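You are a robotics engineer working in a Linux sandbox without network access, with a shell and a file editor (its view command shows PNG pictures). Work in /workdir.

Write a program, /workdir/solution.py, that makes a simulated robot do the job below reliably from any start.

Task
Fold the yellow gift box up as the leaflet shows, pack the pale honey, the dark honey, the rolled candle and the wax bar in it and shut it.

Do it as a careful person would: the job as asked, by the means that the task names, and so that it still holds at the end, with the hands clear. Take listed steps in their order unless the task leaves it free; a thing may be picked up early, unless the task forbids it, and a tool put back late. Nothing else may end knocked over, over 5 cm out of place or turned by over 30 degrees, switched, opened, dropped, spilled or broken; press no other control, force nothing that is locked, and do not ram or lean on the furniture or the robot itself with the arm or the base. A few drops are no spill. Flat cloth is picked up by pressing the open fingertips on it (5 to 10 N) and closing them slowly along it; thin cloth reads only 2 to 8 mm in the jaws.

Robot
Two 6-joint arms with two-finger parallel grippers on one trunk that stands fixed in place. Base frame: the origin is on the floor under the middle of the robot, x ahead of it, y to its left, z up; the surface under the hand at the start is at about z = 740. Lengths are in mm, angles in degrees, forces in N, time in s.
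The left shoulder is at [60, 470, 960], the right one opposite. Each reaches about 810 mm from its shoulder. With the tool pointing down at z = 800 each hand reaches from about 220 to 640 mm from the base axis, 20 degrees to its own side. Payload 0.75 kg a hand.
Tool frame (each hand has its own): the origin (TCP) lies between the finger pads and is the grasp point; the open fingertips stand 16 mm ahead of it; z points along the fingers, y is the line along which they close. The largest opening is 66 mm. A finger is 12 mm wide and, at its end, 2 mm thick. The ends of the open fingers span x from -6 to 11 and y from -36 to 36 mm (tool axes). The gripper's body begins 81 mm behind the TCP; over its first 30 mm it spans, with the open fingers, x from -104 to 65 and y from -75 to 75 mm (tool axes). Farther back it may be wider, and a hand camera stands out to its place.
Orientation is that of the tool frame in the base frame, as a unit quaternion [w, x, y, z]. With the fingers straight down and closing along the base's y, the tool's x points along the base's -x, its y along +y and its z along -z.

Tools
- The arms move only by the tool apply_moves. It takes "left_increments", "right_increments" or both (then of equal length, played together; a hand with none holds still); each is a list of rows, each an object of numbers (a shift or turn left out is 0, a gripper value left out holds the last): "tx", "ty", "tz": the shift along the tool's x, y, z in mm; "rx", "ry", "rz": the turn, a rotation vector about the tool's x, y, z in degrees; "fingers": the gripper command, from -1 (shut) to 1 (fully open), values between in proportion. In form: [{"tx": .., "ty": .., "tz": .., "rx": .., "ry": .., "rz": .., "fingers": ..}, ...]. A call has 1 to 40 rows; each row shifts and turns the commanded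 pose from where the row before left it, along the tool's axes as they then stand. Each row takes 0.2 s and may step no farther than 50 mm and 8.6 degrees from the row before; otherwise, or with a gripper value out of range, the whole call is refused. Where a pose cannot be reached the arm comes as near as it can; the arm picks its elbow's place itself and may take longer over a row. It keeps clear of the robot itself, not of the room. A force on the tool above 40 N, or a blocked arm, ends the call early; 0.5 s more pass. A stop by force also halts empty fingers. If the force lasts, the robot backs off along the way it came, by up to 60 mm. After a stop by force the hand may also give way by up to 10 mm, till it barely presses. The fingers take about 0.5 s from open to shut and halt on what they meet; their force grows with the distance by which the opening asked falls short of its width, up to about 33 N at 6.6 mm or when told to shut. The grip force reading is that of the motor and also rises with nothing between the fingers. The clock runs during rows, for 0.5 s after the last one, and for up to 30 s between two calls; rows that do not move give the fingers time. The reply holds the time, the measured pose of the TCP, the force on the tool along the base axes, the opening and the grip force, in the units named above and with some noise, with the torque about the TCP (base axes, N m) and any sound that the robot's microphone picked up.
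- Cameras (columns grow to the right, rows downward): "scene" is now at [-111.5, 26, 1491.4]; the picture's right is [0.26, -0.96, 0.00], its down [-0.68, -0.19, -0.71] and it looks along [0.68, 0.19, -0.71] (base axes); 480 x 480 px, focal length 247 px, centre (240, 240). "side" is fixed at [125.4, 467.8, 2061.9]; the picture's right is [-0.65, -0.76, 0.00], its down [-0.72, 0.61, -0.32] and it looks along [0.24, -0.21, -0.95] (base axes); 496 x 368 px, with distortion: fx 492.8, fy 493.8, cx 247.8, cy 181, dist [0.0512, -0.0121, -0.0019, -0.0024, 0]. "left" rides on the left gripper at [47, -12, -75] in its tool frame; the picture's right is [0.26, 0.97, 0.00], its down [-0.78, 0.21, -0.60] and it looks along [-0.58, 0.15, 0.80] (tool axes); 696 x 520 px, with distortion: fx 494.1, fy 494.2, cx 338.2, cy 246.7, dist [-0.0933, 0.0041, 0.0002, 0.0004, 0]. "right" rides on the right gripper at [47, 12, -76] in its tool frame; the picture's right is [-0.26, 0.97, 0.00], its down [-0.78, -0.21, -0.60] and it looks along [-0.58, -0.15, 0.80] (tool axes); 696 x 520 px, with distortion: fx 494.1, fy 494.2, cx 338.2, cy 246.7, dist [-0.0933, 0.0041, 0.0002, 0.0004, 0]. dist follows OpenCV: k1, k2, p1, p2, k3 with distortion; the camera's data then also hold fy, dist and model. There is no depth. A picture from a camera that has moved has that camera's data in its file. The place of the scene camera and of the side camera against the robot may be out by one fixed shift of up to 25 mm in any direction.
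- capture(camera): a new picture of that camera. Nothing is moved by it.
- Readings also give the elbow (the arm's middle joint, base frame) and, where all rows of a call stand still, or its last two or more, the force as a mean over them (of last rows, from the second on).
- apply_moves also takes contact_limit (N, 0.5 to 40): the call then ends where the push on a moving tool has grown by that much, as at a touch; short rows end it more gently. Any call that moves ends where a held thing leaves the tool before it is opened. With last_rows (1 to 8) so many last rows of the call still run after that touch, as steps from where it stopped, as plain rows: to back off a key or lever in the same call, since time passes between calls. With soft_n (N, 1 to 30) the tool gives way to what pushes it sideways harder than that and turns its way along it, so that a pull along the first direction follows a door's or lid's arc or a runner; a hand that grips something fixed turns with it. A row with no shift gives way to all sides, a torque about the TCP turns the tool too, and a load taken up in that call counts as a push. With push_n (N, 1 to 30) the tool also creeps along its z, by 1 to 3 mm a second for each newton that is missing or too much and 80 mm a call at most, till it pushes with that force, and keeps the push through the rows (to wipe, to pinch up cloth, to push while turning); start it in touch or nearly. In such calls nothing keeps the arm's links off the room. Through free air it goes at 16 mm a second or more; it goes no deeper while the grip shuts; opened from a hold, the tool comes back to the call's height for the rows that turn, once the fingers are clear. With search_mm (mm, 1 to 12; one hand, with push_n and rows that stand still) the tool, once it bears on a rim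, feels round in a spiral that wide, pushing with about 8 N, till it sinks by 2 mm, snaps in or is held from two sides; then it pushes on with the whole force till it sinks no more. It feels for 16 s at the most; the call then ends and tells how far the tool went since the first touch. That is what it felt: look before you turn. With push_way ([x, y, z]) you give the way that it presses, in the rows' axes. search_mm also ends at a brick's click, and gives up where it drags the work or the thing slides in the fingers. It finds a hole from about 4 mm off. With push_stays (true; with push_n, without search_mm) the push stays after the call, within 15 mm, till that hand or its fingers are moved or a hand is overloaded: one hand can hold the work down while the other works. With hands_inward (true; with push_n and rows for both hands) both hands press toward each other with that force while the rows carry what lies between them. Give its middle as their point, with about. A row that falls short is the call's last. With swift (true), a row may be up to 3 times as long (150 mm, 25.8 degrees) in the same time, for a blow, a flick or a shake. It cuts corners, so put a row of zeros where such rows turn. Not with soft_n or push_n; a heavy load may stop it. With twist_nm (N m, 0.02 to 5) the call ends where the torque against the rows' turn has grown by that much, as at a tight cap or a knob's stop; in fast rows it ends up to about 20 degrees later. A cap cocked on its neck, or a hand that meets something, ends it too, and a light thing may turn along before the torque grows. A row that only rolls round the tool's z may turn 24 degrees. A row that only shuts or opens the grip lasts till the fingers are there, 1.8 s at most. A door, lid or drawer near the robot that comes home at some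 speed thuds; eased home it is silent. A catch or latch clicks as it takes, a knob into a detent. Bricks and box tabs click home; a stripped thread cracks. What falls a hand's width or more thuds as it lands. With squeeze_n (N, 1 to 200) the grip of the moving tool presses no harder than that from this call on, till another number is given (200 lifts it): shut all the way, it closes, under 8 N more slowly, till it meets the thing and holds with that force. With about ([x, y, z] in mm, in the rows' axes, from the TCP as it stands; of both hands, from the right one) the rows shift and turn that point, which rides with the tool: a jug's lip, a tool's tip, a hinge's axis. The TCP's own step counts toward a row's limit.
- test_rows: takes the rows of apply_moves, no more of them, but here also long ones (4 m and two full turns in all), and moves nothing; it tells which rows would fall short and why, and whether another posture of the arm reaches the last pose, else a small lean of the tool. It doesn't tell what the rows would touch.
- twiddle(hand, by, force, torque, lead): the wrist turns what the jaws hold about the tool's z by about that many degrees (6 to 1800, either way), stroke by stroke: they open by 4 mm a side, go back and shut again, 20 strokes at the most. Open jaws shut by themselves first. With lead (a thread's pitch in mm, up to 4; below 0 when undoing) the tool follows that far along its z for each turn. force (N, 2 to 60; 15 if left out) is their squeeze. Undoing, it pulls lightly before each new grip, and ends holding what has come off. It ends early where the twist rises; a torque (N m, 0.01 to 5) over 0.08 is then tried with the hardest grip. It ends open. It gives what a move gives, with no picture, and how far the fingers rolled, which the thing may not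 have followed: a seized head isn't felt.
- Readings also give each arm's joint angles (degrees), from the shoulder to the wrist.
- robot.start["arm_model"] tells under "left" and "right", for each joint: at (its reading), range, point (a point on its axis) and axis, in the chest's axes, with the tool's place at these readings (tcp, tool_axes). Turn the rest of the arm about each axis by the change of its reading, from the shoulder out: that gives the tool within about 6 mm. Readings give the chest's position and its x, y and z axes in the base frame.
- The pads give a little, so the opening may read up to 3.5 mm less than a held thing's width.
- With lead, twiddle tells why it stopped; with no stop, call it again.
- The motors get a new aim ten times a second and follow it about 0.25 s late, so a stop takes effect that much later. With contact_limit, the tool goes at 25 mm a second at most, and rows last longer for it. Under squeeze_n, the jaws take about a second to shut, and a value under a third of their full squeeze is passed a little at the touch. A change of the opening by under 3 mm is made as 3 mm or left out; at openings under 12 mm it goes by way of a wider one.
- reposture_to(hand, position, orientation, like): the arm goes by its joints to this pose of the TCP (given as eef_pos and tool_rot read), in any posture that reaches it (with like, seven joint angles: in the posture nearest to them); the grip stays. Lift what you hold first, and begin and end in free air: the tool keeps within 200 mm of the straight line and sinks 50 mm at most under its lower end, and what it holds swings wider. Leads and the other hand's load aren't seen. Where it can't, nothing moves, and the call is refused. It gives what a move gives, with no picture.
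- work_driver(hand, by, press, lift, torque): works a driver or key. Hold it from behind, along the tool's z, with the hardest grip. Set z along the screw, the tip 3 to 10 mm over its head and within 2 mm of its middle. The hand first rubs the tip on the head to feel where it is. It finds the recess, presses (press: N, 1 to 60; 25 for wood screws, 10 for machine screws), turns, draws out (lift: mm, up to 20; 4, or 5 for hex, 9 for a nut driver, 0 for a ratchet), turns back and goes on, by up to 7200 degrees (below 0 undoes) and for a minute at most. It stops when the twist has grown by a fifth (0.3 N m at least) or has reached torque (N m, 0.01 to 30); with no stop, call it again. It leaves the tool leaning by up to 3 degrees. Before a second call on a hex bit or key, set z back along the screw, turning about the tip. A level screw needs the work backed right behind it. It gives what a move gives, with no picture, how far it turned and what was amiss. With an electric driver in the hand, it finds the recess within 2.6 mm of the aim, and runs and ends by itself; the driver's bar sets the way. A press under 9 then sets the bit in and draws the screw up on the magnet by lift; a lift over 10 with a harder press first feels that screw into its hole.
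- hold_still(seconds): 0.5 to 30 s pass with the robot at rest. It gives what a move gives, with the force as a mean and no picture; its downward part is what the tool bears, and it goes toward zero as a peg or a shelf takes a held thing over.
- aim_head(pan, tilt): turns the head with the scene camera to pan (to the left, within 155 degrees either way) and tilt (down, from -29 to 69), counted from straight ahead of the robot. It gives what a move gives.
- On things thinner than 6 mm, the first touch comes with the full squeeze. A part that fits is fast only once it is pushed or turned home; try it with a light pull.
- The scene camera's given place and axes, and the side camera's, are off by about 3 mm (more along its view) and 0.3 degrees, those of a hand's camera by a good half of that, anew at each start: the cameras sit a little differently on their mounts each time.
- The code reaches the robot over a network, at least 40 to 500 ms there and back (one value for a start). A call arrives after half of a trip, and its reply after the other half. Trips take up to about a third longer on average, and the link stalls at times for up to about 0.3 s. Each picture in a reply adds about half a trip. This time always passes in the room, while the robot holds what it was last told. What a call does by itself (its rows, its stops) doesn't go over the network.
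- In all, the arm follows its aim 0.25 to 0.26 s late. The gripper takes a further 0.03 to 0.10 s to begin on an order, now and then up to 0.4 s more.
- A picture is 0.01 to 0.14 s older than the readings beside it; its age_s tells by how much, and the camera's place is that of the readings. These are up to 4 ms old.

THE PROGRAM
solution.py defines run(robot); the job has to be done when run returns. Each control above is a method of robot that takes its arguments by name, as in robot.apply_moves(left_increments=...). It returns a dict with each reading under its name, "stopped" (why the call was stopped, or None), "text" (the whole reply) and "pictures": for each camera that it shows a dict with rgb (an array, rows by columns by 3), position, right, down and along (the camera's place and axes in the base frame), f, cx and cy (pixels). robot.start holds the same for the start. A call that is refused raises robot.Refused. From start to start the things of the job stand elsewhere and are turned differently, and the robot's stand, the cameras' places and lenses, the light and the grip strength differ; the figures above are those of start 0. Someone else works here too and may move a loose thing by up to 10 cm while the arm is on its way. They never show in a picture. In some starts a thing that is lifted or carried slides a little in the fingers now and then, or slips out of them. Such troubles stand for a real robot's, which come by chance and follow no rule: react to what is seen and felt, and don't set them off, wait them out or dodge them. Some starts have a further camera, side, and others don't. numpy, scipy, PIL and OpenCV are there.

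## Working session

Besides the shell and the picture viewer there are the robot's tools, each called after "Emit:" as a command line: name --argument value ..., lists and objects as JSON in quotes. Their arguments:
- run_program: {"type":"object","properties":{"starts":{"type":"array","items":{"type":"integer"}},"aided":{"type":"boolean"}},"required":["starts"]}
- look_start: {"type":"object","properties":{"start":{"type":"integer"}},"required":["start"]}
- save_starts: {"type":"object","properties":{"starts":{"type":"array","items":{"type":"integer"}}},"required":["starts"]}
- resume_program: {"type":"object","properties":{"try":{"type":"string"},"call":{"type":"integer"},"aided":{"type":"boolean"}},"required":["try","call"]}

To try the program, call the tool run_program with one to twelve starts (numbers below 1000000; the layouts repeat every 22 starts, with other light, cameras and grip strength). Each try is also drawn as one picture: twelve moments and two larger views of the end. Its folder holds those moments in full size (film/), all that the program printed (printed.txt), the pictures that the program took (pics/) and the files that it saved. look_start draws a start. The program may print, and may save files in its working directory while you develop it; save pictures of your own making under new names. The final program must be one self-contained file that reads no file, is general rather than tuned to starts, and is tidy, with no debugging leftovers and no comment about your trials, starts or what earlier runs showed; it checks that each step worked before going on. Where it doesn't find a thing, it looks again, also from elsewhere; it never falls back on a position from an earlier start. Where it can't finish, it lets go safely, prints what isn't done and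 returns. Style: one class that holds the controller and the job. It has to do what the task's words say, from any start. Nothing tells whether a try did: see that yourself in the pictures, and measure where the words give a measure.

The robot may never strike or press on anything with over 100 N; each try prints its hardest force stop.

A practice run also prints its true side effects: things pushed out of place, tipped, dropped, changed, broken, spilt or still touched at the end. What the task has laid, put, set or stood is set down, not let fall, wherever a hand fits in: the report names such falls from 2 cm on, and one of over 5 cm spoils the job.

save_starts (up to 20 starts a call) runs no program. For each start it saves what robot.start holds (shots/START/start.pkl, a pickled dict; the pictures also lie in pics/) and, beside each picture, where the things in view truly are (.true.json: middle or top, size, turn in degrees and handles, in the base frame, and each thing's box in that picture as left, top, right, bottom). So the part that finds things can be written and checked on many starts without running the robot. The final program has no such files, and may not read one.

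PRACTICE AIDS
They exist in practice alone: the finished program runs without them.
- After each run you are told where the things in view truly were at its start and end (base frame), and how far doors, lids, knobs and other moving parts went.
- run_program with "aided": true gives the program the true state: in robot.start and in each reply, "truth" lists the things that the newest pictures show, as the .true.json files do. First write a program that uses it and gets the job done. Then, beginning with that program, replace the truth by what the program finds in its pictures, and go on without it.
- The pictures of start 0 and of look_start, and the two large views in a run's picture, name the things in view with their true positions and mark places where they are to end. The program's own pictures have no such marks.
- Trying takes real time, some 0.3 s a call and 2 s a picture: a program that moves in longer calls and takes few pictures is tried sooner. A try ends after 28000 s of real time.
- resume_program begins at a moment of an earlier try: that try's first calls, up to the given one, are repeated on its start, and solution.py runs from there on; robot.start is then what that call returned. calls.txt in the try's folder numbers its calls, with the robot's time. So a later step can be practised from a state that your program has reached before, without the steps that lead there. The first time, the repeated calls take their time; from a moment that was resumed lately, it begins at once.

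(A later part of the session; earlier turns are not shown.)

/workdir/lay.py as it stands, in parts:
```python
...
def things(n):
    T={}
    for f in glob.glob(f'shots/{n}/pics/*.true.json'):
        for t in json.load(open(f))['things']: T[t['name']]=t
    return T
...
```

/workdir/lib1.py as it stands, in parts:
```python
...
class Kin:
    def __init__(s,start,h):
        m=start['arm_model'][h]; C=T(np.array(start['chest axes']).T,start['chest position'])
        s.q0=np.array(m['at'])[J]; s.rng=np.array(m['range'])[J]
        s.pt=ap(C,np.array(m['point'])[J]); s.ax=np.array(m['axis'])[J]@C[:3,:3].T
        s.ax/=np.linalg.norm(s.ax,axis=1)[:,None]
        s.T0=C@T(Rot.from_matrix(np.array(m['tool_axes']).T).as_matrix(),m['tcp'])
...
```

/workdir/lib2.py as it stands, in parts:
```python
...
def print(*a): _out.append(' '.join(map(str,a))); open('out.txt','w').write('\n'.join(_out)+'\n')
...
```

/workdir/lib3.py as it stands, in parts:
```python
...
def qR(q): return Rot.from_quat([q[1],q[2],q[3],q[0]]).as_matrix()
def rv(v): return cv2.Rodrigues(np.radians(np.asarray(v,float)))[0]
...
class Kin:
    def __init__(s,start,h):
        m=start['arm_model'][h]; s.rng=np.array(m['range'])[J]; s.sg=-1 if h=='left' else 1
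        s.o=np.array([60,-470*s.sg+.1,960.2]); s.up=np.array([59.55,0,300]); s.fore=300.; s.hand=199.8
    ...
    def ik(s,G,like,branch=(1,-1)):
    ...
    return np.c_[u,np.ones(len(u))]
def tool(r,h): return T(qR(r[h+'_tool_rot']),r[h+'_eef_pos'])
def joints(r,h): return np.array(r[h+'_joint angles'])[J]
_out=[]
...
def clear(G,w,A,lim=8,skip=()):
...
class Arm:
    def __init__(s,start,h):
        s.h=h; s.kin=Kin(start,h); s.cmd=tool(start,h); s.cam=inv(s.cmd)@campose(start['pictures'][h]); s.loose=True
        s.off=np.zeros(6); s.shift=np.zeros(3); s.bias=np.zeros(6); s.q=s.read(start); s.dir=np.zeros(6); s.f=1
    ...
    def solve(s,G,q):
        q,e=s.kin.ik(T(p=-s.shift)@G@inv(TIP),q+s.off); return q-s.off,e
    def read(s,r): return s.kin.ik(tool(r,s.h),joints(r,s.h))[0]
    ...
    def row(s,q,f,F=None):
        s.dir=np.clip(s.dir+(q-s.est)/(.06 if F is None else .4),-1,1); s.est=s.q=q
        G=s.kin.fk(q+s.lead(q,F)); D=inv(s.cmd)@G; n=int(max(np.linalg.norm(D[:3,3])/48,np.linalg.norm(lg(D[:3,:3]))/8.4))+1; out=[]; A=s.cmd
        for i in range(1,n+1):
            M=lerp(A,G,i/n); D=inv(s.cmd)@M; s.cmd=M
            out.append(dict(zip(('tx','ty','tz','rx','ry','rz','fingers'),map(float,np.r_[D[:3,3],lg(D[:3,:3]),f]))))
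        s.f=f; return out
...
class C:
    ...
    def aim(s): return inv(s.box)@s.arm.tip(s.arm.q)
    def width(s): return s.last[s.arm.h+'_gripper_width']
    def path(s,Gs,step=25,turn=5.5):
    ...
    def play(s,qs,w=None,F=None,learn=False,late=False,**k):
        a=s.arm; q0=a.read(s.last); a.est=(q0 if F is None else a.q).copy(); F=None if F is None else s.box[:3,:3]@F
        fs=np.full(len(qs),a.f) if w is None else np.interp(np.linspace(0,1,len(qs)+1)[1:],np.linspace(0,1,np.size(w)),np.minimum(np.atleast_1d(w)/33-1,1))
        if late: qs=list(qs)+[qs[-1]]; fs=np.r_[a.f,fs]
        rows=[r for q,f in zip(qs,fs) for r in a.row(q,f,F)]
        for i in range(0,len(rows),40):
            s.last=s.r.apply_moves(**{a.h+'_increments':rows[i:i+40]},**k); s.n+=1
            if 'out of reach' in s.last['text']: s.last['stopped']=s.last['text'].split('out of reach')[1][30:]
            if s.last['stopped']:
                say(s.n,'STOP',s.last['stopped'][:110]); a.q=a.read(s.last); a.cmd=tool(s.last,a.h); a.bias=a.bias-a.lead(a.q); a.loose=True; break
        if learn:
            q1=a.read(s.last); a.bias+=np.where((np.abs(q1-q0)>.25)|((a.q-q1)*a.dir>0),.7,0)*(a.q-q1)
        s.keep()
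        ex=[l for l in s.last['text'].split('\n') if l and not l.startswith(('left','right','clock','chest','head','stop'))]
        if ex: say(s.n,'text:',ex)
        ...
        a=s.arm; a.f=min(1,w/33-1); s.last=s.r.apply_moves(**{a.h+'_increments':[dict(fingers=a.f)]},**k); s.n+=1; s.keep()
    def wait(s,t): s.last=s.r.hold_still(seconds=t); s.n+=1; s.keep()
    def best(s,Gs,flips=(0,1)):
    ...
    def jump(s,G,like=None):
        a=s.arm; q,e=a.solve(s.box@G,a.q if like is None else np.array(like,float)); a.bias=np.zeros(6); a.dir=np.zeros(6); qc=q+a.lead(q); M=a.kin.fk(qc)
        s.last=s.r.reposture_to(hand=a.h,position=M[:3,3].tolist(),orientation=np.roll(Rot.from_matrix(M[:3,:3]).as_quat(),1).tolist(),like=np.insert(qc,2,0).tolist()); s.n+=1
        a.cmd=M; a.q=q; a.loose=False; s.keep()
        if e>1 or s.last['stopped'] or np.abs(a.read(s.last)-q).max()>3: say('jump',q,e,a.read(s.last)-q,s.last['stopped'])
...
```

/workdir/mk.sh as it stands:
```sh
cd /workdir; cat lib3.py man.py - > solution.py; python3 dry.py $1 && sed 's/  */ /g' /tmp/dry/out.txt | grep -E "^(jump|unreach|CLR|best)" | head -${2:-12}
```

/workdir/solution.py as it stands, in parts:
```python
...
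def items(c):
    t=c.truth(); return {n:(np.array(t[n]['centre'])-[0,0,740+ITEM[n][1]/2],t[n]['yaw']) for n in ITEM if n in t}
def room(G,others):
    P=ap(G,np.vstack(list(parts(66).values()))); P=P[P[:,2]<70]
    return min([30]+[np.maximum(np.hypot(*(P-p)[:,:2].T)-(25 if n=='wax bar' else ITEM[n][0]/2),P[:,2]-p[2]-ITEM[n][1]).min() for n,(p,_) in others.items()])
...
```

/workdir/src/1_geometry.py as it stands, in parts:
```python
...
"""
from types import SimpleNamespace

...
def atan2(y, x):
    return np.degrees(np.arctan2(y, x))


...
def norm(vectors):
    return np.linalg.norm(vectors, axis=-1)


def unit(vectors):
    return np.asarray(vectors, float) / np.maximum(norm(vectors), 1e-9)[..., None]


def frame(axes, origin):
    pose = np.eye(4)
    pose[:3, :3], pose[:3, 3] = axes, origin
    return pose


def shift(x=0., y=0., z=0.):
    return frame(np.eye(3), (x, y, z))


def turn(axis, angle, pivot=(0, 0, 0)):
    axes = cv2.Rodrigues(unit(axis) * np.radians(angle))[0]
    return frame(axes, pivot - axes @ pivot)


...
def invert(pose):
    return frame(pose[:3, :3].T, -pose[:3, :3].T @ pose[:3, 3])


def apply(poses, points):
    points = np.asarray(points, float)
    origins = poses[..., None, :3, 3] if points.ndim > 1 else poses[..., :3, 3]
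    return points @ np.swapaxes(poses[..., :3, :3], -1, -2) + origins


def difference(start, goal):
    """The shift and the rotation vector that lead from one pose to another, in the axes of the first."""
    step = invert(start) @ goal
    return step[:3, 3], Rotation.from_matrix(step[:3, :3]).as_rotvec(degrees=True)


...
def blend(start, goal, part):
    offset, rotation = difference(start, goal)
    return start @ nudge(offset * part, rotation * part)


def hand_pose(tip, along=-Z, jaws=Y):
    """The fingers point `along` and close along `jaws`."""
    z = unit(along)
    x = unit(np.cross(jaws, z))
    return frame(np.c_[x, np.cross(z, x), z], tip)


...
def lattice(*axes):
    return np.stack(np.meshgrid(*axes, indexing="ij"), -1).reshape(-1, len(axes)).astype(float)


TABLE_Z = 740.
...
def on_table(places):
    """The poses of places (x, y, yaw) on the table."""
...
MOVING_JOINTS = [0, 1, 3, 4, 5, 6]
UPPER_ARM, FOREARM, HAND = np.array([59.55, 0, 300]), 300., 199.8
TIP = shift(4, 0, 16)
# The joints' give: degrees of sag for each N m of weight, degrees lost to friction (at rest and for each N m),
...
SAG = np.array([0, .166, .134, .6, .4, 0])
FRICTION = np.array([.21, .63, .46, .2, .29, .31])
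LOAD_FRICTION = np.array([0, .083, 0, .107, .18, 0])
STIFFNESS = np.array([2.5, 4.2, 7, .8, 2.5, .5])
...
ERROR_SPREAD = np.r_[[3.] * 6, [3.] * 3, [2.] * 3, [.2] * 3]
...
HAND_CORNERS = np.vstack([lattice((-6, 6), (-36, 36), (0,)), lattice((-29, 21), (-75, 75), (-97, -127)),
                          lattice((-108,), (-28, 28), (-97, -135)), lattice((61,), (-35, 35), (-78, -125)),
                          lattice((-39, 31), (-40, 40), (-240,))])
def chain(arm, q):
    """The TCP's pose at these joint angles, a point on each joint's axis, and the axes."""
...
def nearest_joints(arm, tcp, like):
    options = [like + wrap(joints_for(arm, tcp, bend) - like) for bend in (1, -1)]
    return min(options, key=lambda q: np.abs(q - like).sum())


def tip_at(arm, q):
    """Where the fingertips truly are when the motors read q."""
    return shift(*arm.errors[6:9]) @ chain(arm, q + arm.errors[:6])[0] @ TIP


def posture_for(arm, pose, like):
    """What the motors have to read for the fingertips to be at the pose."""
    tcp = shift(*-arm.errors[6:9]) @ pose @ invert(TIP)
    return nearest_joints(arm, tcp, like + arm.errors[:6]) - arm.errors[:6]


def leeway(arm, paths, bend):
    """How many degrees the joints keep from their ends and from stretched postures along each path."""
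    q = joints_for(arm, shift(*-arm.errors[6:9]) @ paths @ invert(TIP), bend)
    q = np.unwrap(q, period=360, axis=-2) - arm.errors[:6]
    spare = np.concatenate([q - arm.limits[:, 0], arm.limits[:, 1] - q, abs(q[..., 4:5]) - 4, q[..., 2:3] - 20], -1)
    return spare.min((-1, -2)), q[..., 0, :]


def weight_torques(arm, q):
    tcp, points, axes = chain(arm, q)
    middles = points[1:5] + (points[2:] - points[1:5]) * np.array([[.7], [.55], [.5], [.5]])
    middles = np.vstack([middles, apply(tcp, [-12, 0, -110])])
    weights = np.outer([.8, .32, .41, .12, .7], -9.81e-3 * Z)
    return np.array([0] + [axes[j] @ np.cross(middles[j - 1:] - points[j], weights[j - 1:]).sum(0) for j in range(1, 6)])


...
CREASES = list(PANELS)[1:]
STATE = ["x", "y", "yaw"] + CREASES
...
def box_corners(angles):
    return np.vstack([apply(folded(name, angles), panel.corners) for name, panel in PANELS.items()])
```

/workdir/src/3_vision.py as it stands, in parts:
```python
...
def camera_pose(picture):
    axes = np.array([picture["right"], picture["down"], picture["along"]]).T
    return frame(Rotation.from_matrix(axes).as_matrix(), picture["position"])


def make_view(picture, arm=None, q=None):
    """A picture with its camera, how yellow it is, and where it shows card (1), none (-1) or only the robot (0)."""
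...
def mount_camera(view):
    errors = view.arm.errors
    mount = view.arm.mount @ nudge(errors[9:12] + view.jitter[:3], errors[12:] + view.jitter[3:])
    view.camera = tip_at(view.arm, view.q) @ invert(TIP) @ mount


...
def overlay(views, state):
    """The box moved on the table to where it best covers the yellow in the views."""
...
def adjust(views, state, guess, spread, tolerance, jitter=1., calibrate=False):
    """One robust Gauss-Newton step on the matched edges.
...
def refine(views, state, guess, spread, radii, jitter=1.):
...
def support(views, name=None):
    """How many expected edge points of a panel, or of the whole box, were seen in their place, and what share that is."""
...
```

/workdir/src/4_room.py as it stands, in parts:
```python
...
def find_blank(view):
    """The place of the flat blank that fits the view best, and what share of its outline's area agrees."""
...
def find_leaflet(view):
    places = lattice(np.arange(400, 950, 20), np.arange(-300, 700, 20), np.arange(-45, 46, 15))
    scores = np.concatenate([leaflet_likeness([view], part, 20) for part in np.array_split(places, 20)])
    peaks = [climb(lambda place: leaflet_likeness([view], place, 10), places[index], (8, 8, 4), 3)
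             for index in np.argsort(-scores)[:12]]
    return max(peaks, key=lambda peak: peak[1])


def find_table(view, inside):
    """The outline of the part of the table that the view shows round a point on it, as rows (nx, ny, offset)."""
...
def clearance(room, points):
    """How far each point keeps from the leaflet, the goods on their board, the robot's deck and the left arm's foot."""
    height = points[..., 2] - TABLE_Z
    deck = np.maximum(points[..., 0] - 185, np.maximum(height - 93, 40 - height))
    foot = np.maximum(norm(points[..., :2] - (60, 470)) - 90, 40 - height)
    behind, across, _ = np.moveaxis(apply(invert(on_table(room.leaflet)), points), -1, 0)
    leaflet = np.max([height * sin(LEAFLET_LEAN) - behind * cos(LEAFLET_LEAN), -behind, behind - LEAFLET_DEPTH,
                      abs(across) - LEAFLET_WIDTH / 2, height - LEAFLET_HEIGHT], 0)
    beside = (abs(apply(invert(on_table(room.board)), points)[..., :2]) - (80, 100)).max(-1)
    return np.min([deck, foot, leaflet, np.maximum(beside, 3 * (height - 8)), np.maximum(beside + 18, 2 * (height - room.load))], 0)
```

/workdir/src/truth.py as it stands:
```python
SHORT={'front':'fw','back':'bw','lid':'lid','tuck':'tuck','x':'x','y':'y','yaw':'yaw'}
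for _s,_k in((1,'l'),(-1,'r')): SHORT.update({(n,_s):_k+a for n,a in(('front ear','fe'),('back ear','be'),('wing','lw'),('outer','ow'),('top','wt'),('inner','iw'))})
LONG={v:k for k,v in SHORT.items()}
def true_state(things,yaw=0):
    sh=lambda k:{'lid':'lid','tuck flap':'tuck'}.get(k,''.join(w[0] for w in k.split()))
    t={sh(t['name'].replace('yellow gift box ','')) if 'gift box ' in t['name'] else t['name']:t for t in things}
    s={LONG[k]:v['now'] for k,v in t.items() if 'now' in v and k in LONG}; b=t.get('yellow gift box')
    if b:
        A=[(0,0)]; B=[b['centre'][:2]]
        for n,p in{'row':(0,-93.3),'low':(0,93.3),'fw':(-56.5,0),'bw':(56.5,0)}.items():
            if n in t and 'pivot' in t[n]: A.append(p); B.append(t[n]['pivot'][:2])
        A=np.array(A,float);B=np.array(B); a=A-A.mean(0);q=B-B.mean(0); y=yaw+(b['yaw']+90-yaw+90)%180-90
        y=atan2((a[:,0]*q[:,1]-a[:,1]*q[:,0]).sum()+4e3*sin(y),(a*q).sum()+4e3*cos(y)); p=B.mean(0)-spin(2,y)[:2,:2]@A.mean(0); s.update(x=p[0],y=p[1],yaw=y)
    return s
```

```bash
cd /workdir && python3 -c "
import pickle
s=pickle.load(open('shots/3/start.pkl','rb')); print(s['arm_model']['left']['point'][:2],s['arm_model']['right']['point'][:2],s['chest position'])"
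cat > src/5_motion.py <<'E'
class GiftBoxJob:
    """Controls the arms and does the job. Poses and pushes are given in the box frame; trouble raises RuntimeError."""

    def __init__(self, robot):
        self.robot, self.reply = robot, robot.start
        self.left, self.right = self.make_arm("left", -1), self.make_arm("right", 1)
        self.arm = self.left
        self.state = dict.fromkeys(STATE, 0.)
        self.spread = dict.fromkeys(CREASES, 0.)
        self.room = SimpleNamespace(leaflet=None, table=None, board=None, load=47)
        self.goods = {}
        self.clicked = False

    # ------------------------------------------------------------ moving an arm

    def make_arm(self, name, sign):
        model = self.reply["arm_model"][name]
        tcp = self.read_tcp(name)
        arm = SimpleNamespace(
            name=name, sign=sign, limits=np.array(model["range"])[MOVING_JOINTS],
            shoulder=np.add(self.reply["chest position"], model["point"][1]), errors=np.zeros(len(ERROR_SPREAD)),
            mount=invert(tcp) @ camera_pose(self.reply["pictures"][name]), command=tcp, in_step=False, fingers=1.,
            bias=np.zeros(6), heading=np.zeros(6), views=[])
        arm.q = self.read_joints(arm)
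        return arm

    def read_tcp(self, name):
        return frame(Rotation.from_quat(np.roll(self.reply[name + "_tool_rot"], -1)).as_matrix(), self.reply[name + "_eef_pos"])

    def read_joints(self, arm):
        return nearest_joints(arm, self.read_tcp(arm.name), np.array(self.reply[arm.name + "_joint angles"])[MOVING_JOINTS])

    @contextmanager
    def using(self, arm):
        self.arm, before = arm, self.arm
        try:
            yield
        finally:
            self.arm = before

    @property
    def place(self):
        return np.array([self.state[key] for key in STATE[:3]])

    @property
    def box(self):
        return on_table(self.place)

    @property
    def width(self):
        return self.reply[self.arm.name + "_gripper_width"]

    @property
    def load(self):
        return self.reply[self.arm.name + "_force"][2]

    def reached(self):
        return invert(self.box) @ tip_at(self.arm, self.read_joints(self.arm))

    def aimed(self):
        return invert(self.box) @ tip_at(self.arm, self.arm.q)

    def call(self, control, **arguments):
        """Runs a control with the present arm. After a stop the arm's command is no longer known exactly."""
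        arm = self.arm
        try:
            self.reply = getattr(self.robot, control)(**arguments)
        except self.robot.Refused as refusal:
            raise RuntimeError(f"{control} was refused: {refusal}") from refusal
        self.clicked |= "click" in self.reply["text"]
        if self.reply["stopped"] or "out of reach" in self.reply["text"]:
            arm.q, arm.command, arm.in_step = self.read_joints(arm), self.read_tcp(arm.name), False
            arm.bias = arm.bias - self.lead(arm.q)
            raise RuntimeError(self.reply["stopped"] or "a pose was out of reach")

    def lead(self, q, push=None):
        """How far the joints have to be commanded beyond q to overcome weight and friction, and to push."""
        arm = self.arm
        torques = weight_torques(arm, q)
        extra = (FRICTION + LOAD_FRICTION * abs(torques)) * arm.heading + arm.bias
        if push is not None:
            levers = self.levers(q)
            give = levers * .0573 / STIFFNESS[:, None]
            extra = extra + give @ (self.box[:3, :3] @ push - np.linalg.solve(levers.T @ give, levers.T @ extra))
        return extra - SAG * torques

    def levers(self, q):
        """How far the fingertips move for a degree of each joint."""
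        tcp, points, axes = chain(self.arm, q)
        return np.radians(np.cross(axes, (tcp @ TIP)[:3, 3] - points))

    def play(self, postures, width=None, push=None, late=False, **options):
        """One row for each posture. Widths are spread over the rows; `late` holds the quick fingers back by a row."""
        arm = self.arm
        fingers = np.full(len(postures), arm.fingers)
        if width is not None:
            widths = np.interp(np.linspace(0, 1, len(postures) + 1)[1:], np.linspace(0, 1, np.size(width)), np.ravel(width))
            fingers = np.clip(widths / 33 - 1, -1, 1)
        if late:
            postures, fingers = [*postures, postures[-1]], np.r_[arm.fingers, fingers]
        rows = []
        previous = self.read_joints(arm) if push is None else arm.q
        for q, opening in zip(postures, fingers):
            arm.heading = np.clip(arm.heading + (q - previous) / (.06 if push is None else .4), -1, 1)
            start, goal = arm.command, chain(arm, q + self.lead(q, push))[0]
            offset, rotation = difference(start, goal)
            for part in np.linspace(0, 1, int(max(norm(offset) / 49, norm(rotation) / 8.5)) + 2)[1:]:
                command = blend(start, goal, part)
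                values = np.hstack([*difference(arm.command, command), opening]).tolist()
                rows.append(dict(zip(("tx", "ty", "tz", "rx", "ry", "rz", "fingers"), values)))
                arm.command = command
            arm.q, arm.fingers, previous = q, opening, q
        for first in range(0, len(rows), 40):
            self.call("apply_moves", **{arm.name + "_increments": rows[first:first + 40]}, **options)

    def postures(self, poses, step=25, angle=5.5, q=None):
        """Postures along straight lines through the poses."""
        q = self.arm.q if q is None else q
        start, found = tip_at(self.arm, q), []
        for goal in self.box @ np.reshape(poses, (-1, 4, 4)):
            offset, rotation = difference(start, goal)
            count = max(1, int(np.ceil(max(norm(offset) / step, norm(rotation) / angle) - 1e-3)))
            for part in np.linspace(0, 1, count + 1)[1:]:
                target = posture_for(self.arm, blend(start, goal, part), q)
                found.extend(np.linspace(q, target, int(abs(target - q).max() / (1.6 * angle)) + 2)[1:])
                q = target
            start = goal
        return found

    def go(self, poses, width=None, step=25, angle=5.5, **options):
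        self.play(self.postures(poses, step, angle), width, **options)

    def settle(self):
        """Takes out what friction has left between the hand and its aim, in free air."""
        arm = self.arm
        for _ in range(2):
            if norm((self.reached() - self.aimed())[:3, 3]) > 1.2:
                miss = arm.q - self.read_joints(arm)
                arm.bias = arm.bias + .8 * miss * (miss * arm.heading > 0)
                self.play([arm.q])
        arm.bias = arm.bias / 2

    def press(self, force):
        self.arm.heading[1:3] = np.clip(-force * .0573 * self.levers(self.arm.q)[1:3, 2], -1, 1)
        self.play([self.arm.q] * 2, push=-force * Z)

    def grip(self, width, squeeze=200):
        self.arm.fingers = float(np.clip(width / 33 - 1, -1, 1))
        self.call("apply_moves", **{self.arm.name + "_increments": [{"fingers": self.arm.fingers}]}, squeeze_n=squeeze)

    def pinch(self):
        self.grip(0)
        if not 1 < self.width < 5:
            raise RuntimeError(f"the fingers hold {self.width} mm instead of the card")

    def wait(self, seconds):
        self.call("hold_still", seconds=seconds)

    def reposture(self, q):
        """Goes by the joints; this alone can bend the wrist the other way, and it brings the command back in step."""
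        arm = self.arm
        target = q - SAG * weight_torques(arm, q)
        tcp = chain(arm, target)[0]
        self.call("reposture_to", hand=arm.name, position=tcp[:3, 3].tolist(), like=np.insert(target, 2, 0).tolist(),
                  orientation=np.roll(Rotation.from_matrix(tcp[:3, :3]).as_quat(), 1).tolist())
        arm.q, arm.command, arm.in_step, arm.bias, arm.heading = q, tcp, True, np.zeros(6), np.zeros(6)

    def column(self, q, height):
        """Postures straight up from q until all of the hand is above a height, the wrist kept within its range."""
        pose = tip_at(self.arm, q)
        rise = max(0, TABLE_Z + height - apply(pose, HAND_CORNERS)[:, 2].min())
        found = []
        for z in np.linspace(0, rise, int(np.ceil(rise / 36)) + 1):
            q = posture_for(self.arm, shift(z=z) @ pose, q)
            found.append(np.r_[q[:4], np.clip(q[4], -97, 116) if z else q[4], q[5]])
        return found

    def arc(self, start, goal):
        """Postures evenly between two, as few as the rows allow."""
        poses = [chain(self.arm, q)[0] for q in np.linspace(start, goal, 9)]
        size = max(max(norm(offset) / 42, norm(rotation) / 7.5) for offset, rotation in map(difference, poses, poses[1:]))
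        return list(np.linspace(start, goal, int(max(8 * size, abs(goal - start).max() / 12)) + 2)[1:])

    def travel(self, q, width=None, height=None):
        """Up, over the box and down to a posture."""
        arm = self.arm
        height = max(90, box_corners(self.state)[:, 2].max() + 22) if height is None else height
        by_joints = q[4] * arm.q[4] < 0 or not arm.in_step
        for extra in range(45 * by_joints, 106, 15):
            up, down = self.column(arm.q, height + extra), self.column(q, height + extra)[::-1]
            over = self.arc(up[-1], down[0])
            if min(apply(tip_at(arm, p), HAND_CORNERS)[:, 2].min() for p in over) > TABLE_Z + height - 8:
                break
        held = 33 * (arm.fingers + 1)
        width = held if width is None else width
        if by_joints:
            self.play(up)
            self.reposture(down[0])
            up = over = []
        if len(down) > 1:
            down.insert(-1, .3 * down[-2] + .7 * down[-1])
        self.play(up[1:] + over + down, [held] * max(len(up), 1) + [width] * len(over + down))

    def choose(self, *paths):
        """The number of the path that leaves the joints most leeway, and the posture in which to begin it."""
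        options = [(*leeway(self.arm, self.box @ np.array(path), bend), number)
                   for number, path in enumerate(paths) for bend in (1, -1)]
        spare, q, number = max(options, key=lambda option: option[0] - .01 * abs(option[1][3]))
        if spare < 1:
            raise RuntimeError("the arm can't reach the work")
        return number, q

    def approach(self, path, width, lead_in=()):
        """Travels to a path's beginning, by way of some poses before it."""
        self.travel(self.choose([*lead_in, *path])[1], width)
        if lead_in:
            self.go([*lead_in[1:], path[0]])
        self.settle()

    def park(self):
        arm = self.arm
        spot = arm.shoulder * (1, 1, 0) + (300, 40, TABLE_Z + 300)
        self.travel(posture_for(arm, hand_pose(spot), RESTING), 66)

    # ------------------------------------------------------------ looking

    def capture(self, camera):
        self.reply = {**self.reply, **self.robot.capture(camera=camera)}
        return self.reply["pictures"][camera]

    def snapshot(self):
        return make_view(self.capture(self.arm.name), self.arm, self.read_joints(self.arm))

    def photograph(self, target, distance, swivel=0, tilt=0, lean=0):
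        """A hand camera's view of a point of the base frame, from the side of the shoulder swivelled by an angle."""
        arm = self.arm
        bearing = turn(Z, atan2(*(target - arm.shoulder)[1::-1]))
        camera = invert(TIP) @ arm.mount
        floor = TABLE_Z + max(75, box_corners(self.state)[:, 2].max() + 22)
        for more, back in lattice((0, -10, 10, -20, 20, 30, 40), range(0, 200, 20)):
            pose = bearing @ turn(X, tilt) @ turn(Y, -lean - more) @ turn(Z, swivel + 15 * arm.sign) @ hand_pose(0 * X)
            pose[:3, 3] = target - apply(pose @ camera, unit((0, -.2, 1)) * (distance + back))
            (spare, q), corners = leeway(arm, pose[None], 1), apply(pose, HAND_CORNERS)
            if spare > 5 and corners[:, 2].min() > floor and clearance(self.room, corners).min() > 25:
                self.travel(q, 66)
                return self.snapshot()
        raise RuntimeError("the arm can't bring its camera to the work")

    def calibrate(self, shots):
        """Learns how far the arm's readings are off, from views of the flat blank in different postures."""
        arm = self.arm
        spread = LOOSE if arm is self.left else {}
        for x, y, *viewpoint in shots:
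            view = self.photograph(apply(self.box, (x, y, 0)), *viewpoint)
            rough = overlay([view], self.state)
            seen = refine([view], rough, rough, LOOSE, (24, 14, 8, 5, 3, 3), jitter=20)
            count, share = support([view])
            if count > 80 and share > .8:
                view.jitter = np.zeros(6)
                mount_camera(view)
                arm.views.append(view)
                for tolerance in (60, 20, 6, 2, 1, 1):
                    self.state = adjust(arm.views, self.state, self.state, spread, tolerance, .5, calibrate=True)

    def survey(self):
        """Finds the blank, the leaflet, the table and the goods, and calibrates both arms."""
        scene = make_view(self.reply["pictures"]["scene"])
        share, place = find_blank(scene)
        self.state.update(zip(STATE, place))
        self.room.leaflet = find_leaflet(scene)[0]
        self.room.table = find_table(scene, place[:2])
        with self.using(self.right):
            self.park()
        self.calibrate([(60, 0, 430), (20, 0, 300, 75), (0, 30, 240, 40, -30), (130, 0, 250, 0, 0, -15), (0, -30, 240, -40, 30),
                        (20, 0, 300, -75), (40, 0, 260, -140, 0, 20)])

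E
sed -i 's/^from types import SimpleNamespace/from contextlib import contextmanager\nfrom types import SimpleNamespace/; s/^TIP = shift(4, 0, 16)/TIP = shift(4, 0, 16)\nRESTING = np.array([0., 0, 90, 0, 90, 0])/' src/1_geometry.py
python3 - <<'E'
s=open('/workdir/src/4_room.py').read()
s=s.replace("""    beside = (abs(""","""    if room.board is None:
        return np.min([deck, foot, leaflet], 0)
    beside = (abs(""")
open('/workdir/src/4_room.py','w').write(s)
E
cat > src/dev.py <<'E'
import pickle,glob,traceback,time,copy
np.set_printoptions(precision=1,suppress=True,linewidth=200)
_out=[]
def say(*a): _out.append(' '.join(map(str,a))); open('out.txt','w').write('\n'.join(_out)+'\n')
class Count:
    def __init__(s,r): s.r=r; s.start=r.start; s.Refused=r.Refused; s.n=0; s.hook=None
    def __getattr__(s,a):
        def f(**k):
            r=getattr(s.r,a)(**k); s.n+=1; return r
        return f
class Dev(GiftBoxJob):
    verbose=0
    def __init__(s,robot,run=None,n=0):
        r=Count(robot); s.log=[]; s.saves={}; s.T={}; s.things={}; s.t0=time.time()
        if run: s.__dict__.update(pickle.loads(pickle.load(open(glob.glob(f'/workdir/runs/{run:03d}_*/states.pkl')[0],'rb'))[n])); s.robot=r; s.reply=robot.start; r.n=n
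        else: super().__init__(r)
    def save(s,tag=''):
        vs=[a.views for a in(s.left,s.right)]
        for a in(s.left,s.right): a.views=[SimpleNamespace(**{k:x for k,x in v.__dict__.items() if k not in('rgb','yellow','open','tint','card')}) for v in a.views]
        s.saves[s.robot.n]=pickle.dumps({k:v for k,v in s.__dict__.items() if k not in('robot','reply','log','saves','t0','verbose')}); s.left.views,s.right.views=vs
        pickle.dump(s.saves,open('states.pkl','wb'))
        if tag: say(f"#{s.robot.n} {tag} t={s.reply['clock']:.0f}")
    def truth(s):
        t=s.reply.get('truth',[]); s.things.update({x['name']:x for x in t}); return true_state(t,s.state['yaw'])
    def capture(s,camera):
        p=super().capture(camera); T=s.truth(); s.T.update(T)
        s.log.append(dict(n=s.robot.n,cam=camera,pic=dict(p,rgb=cv2.imencode('.webp',p['rgb'],[cv2.IMWRITE_WEBP_QUALITY,101])[1]),q=s.read_joints(s.arm),T=dict(s.T),things=dict(s.things),seen=[x['name'] for x in s.reply.get('truth',[])],state=dict(s.state),spread=dict(s.spread),
            arm=SimpleNamespace(**{**s.arm.__dict__,'views':[]}),room=copy.copy(s.room),goods=copy.deepcopy(s.goods),stack=[f.name for f in traceback.extract_stack()][-8:-1]))
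        pickle.dump(s.log[-1],open(f'pic{s.robot.n:04d}.pkl','wb')); return p
    def rep(s,tag=''):
        T=s.truth(); ch={k:v for k,v in T.items() if k in CREASES and abs(v-s.T.get(k,0))>1.5}; s.T.update(ch); b=''
        if 'x' in T: b=f"box{apply(invert(s.box),[T['x'],T['y'],s.things['yellow gift box']['centre'][2]]).round().astype(int)}{T['yaw']-s.state['yaw']:.0f}/{s.things['yellow gift box']['tilt']}"
        say(s.robot.n,tag,s.aimed()[:3,3].round().astype(int),'e',(s.reached()-s.aimed())[:3,3],'F',(s.box[:3,:3].T@s.reply[s.arm.name+'_force']).round().astype(int),'w',s.width,b,' '.join(f'{SHORT[k]}={v:.0f}' for k,v in ch.items()))
    def call(s,control,**k):
        try: super().call(control,**k)
        except RuntimeError as e: s.rep('STOP '+str(e)[:100]); raise
        ex=[l for l in s.reply['text'].split('\n') if l and not l.startswith(('left','right','clock','chest','head','stop'))]
        if ex: say(s.robot.n,*ex)
        if s.verbose: s.rep([f.name for f in traceback.extract_stack() if f.name not in('call','play','go')][-1])
def run(robot):
    try: job(robot)
    except Exception as e: say('HALT',''.join(traceback.format_exc().split('\n')[-7:]) if type(e) is not RuntimeError else e)
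E
cat > mk <<'E'
cd /workdir; cat src/[0-9]*.py src/truth.py src/dev.py - > solution.py; python3 -m pyflakes solution.py 2>/dev/null | grep -i undefined; python3 -c "import runpy; runpy.run_path('solution.py')"
E
chmod +x mk
cat > dry.py <<'E'
import sys,pickle,os,runpy,json,glob
from lib3 import *
class Refused(Exception): pass
g=runpy.run_path('/workdir/solution.py')
class Mock:
    Refused=Refused; seen=0
    def __init__(s,n):
        s.start=pickle.load(open(f'/workdir/shots/{n}/start.pkl','rb')); s.st=dict(s.start); s.k={h:Kin(s.start,h) for h in('left','right')}
        s.c={h:tool(s.start,h) for h in s.k}; s.n=0; s.lay=n
        s.st['truth']=s.start['truth']=[t for f in glob.glob(f'/workdir/shots/{n}/pics/*.true.json') for t in json.load(open(f))['things']]; s.st['text']=''
    def apply_moves(s,**k):
        s.n+=1; s.st['clock']+=.8
        for h in s.k:
            for i,r in enumerate(k.get(h+'_increments',[])):
                t=[r.get(a,0) for a in('tx','ty','tz')]; w=[r.get(a,0) for a in('rx','ry','rz')]; s.st['clock']+=.2
                if np.linalg.norm(t)>50 or np.linalg.norm(w)>8.6: print('STEP',s.n,h,i,t,w)
                s.c[h]=s.c[h]@T(rv(w),t); q,e=s.k[h].ik(s.c[h],joints(s.st,h)); s.st[h+'_joint angles']=list(np.insert(q,2,0))
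                if e>0 and s.n!=s.seen: s.seen=s.n; print('REACH',s.lay,s.n,h,i,q,round(e),[f.name for f in __import__('traceback').extract_stack()][-9:-4])
                if 'fingers' in r: s.st[h+'_gripper_width']=max(2,33*(1+r['fingers']))
            M=s.c[h]; s.st[h+'_eef_pos']=list(M[:3,3]); s.st[h+'_tool_rot']=list(np.roll(Rot.from_matrix(M[:3,:3]).as_quat(),1))
        return dict(s.st)
    def reposture_to(s,hand,position,orientation,like):
        s.n+=1; s.st['clock']+=3; M=s.c[hand]=T(qR(orientation),position); s.st[hand+'_joint angles']=like; s.st[hand+'_eef_pos']=position; s.st[hand+'_tool_rot']=orientation; return dict(s.st)
    def __getattr__(s,a):
        def f(**k): s.n+=1; s.st['clock']+=k.get('seconds',0)+.4; return dict(s.st)
        return f
os.makedirs('/tmp/dry',exist_ok=True); os.chdir('/tmp/dry')
for n in eval(sys.argv[1]) if len(sys.argv)>1 else [0]:
    m=Mock(n); g['_out'].clear(); g['run'](m); print(n,'ok',m.n,round(m.st['clock']),*[l for l in g['_out'] if l.startswith(('HALT','DRY'))],end='; ')
E
./mk <<'E'
def job(robot):
    j=Dev(robot); j.survey(); say('L',len(j.left.views),j.left.errors,j.place-[j.T.get(k,0) for k in STATE[:3]])
    # extra views for testing the error model
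    for a in((100,100,200,20,-25,10),(-40,60,190,-30,10),(180,0,220,-20,20,10)): j.photograph(apply(j.box,(a[0],a[1],0)),*a[2:])
    P=np.mean([j.things[k]['centre'] for k in GOODS if k in j.things] or [[420,-80,760]],0); j.capture('scene'); P=np.mean([j.things[k]['centre'] for k in GOODS if k in j.things],0)
    j.photograph(P,300); j.park(); j.capture('scene')
    with j.using(j.right):
        j.calibrate([(30,-60,420),(0,-120,300,45,-15),(60,-120,300,-45,15)]); say('R',len(j.right.views),j.right.errors)
        j.photograph(P,300); j.photograph(P,220,30,0,15); j.park()
    j.save('end'); say('real',time.time()-j.t0,time.time()%3600)
E
python3 dry.py "range(20)"
```

```text
[[60.0, 470.0, -48.1], [60.0, 470.0, 0.0]] [[60.0, -470.0, -48.0], [60.0, -470.0, 0.0]] [0.1, 0.2, 960.0]
0 ok 41 72; 1 ok 41 72; 2 ok 41 73; 3 ok 41 73; 4 ok 41 74; 5 ok 41 72; 6 ok 41 72; 7 ok 41 72; 8 ok 41 73; 9 ok 41 72; 10 ok 41 74; 11 ok 41 72; 12 ok 41 72; 13 ok 41 73; 14 ok 41 73; 15 ok 41 73; 16 ok 41 72; 17 ok 41 72; 18 ok 41 73; 19 ok 41 74; 
```

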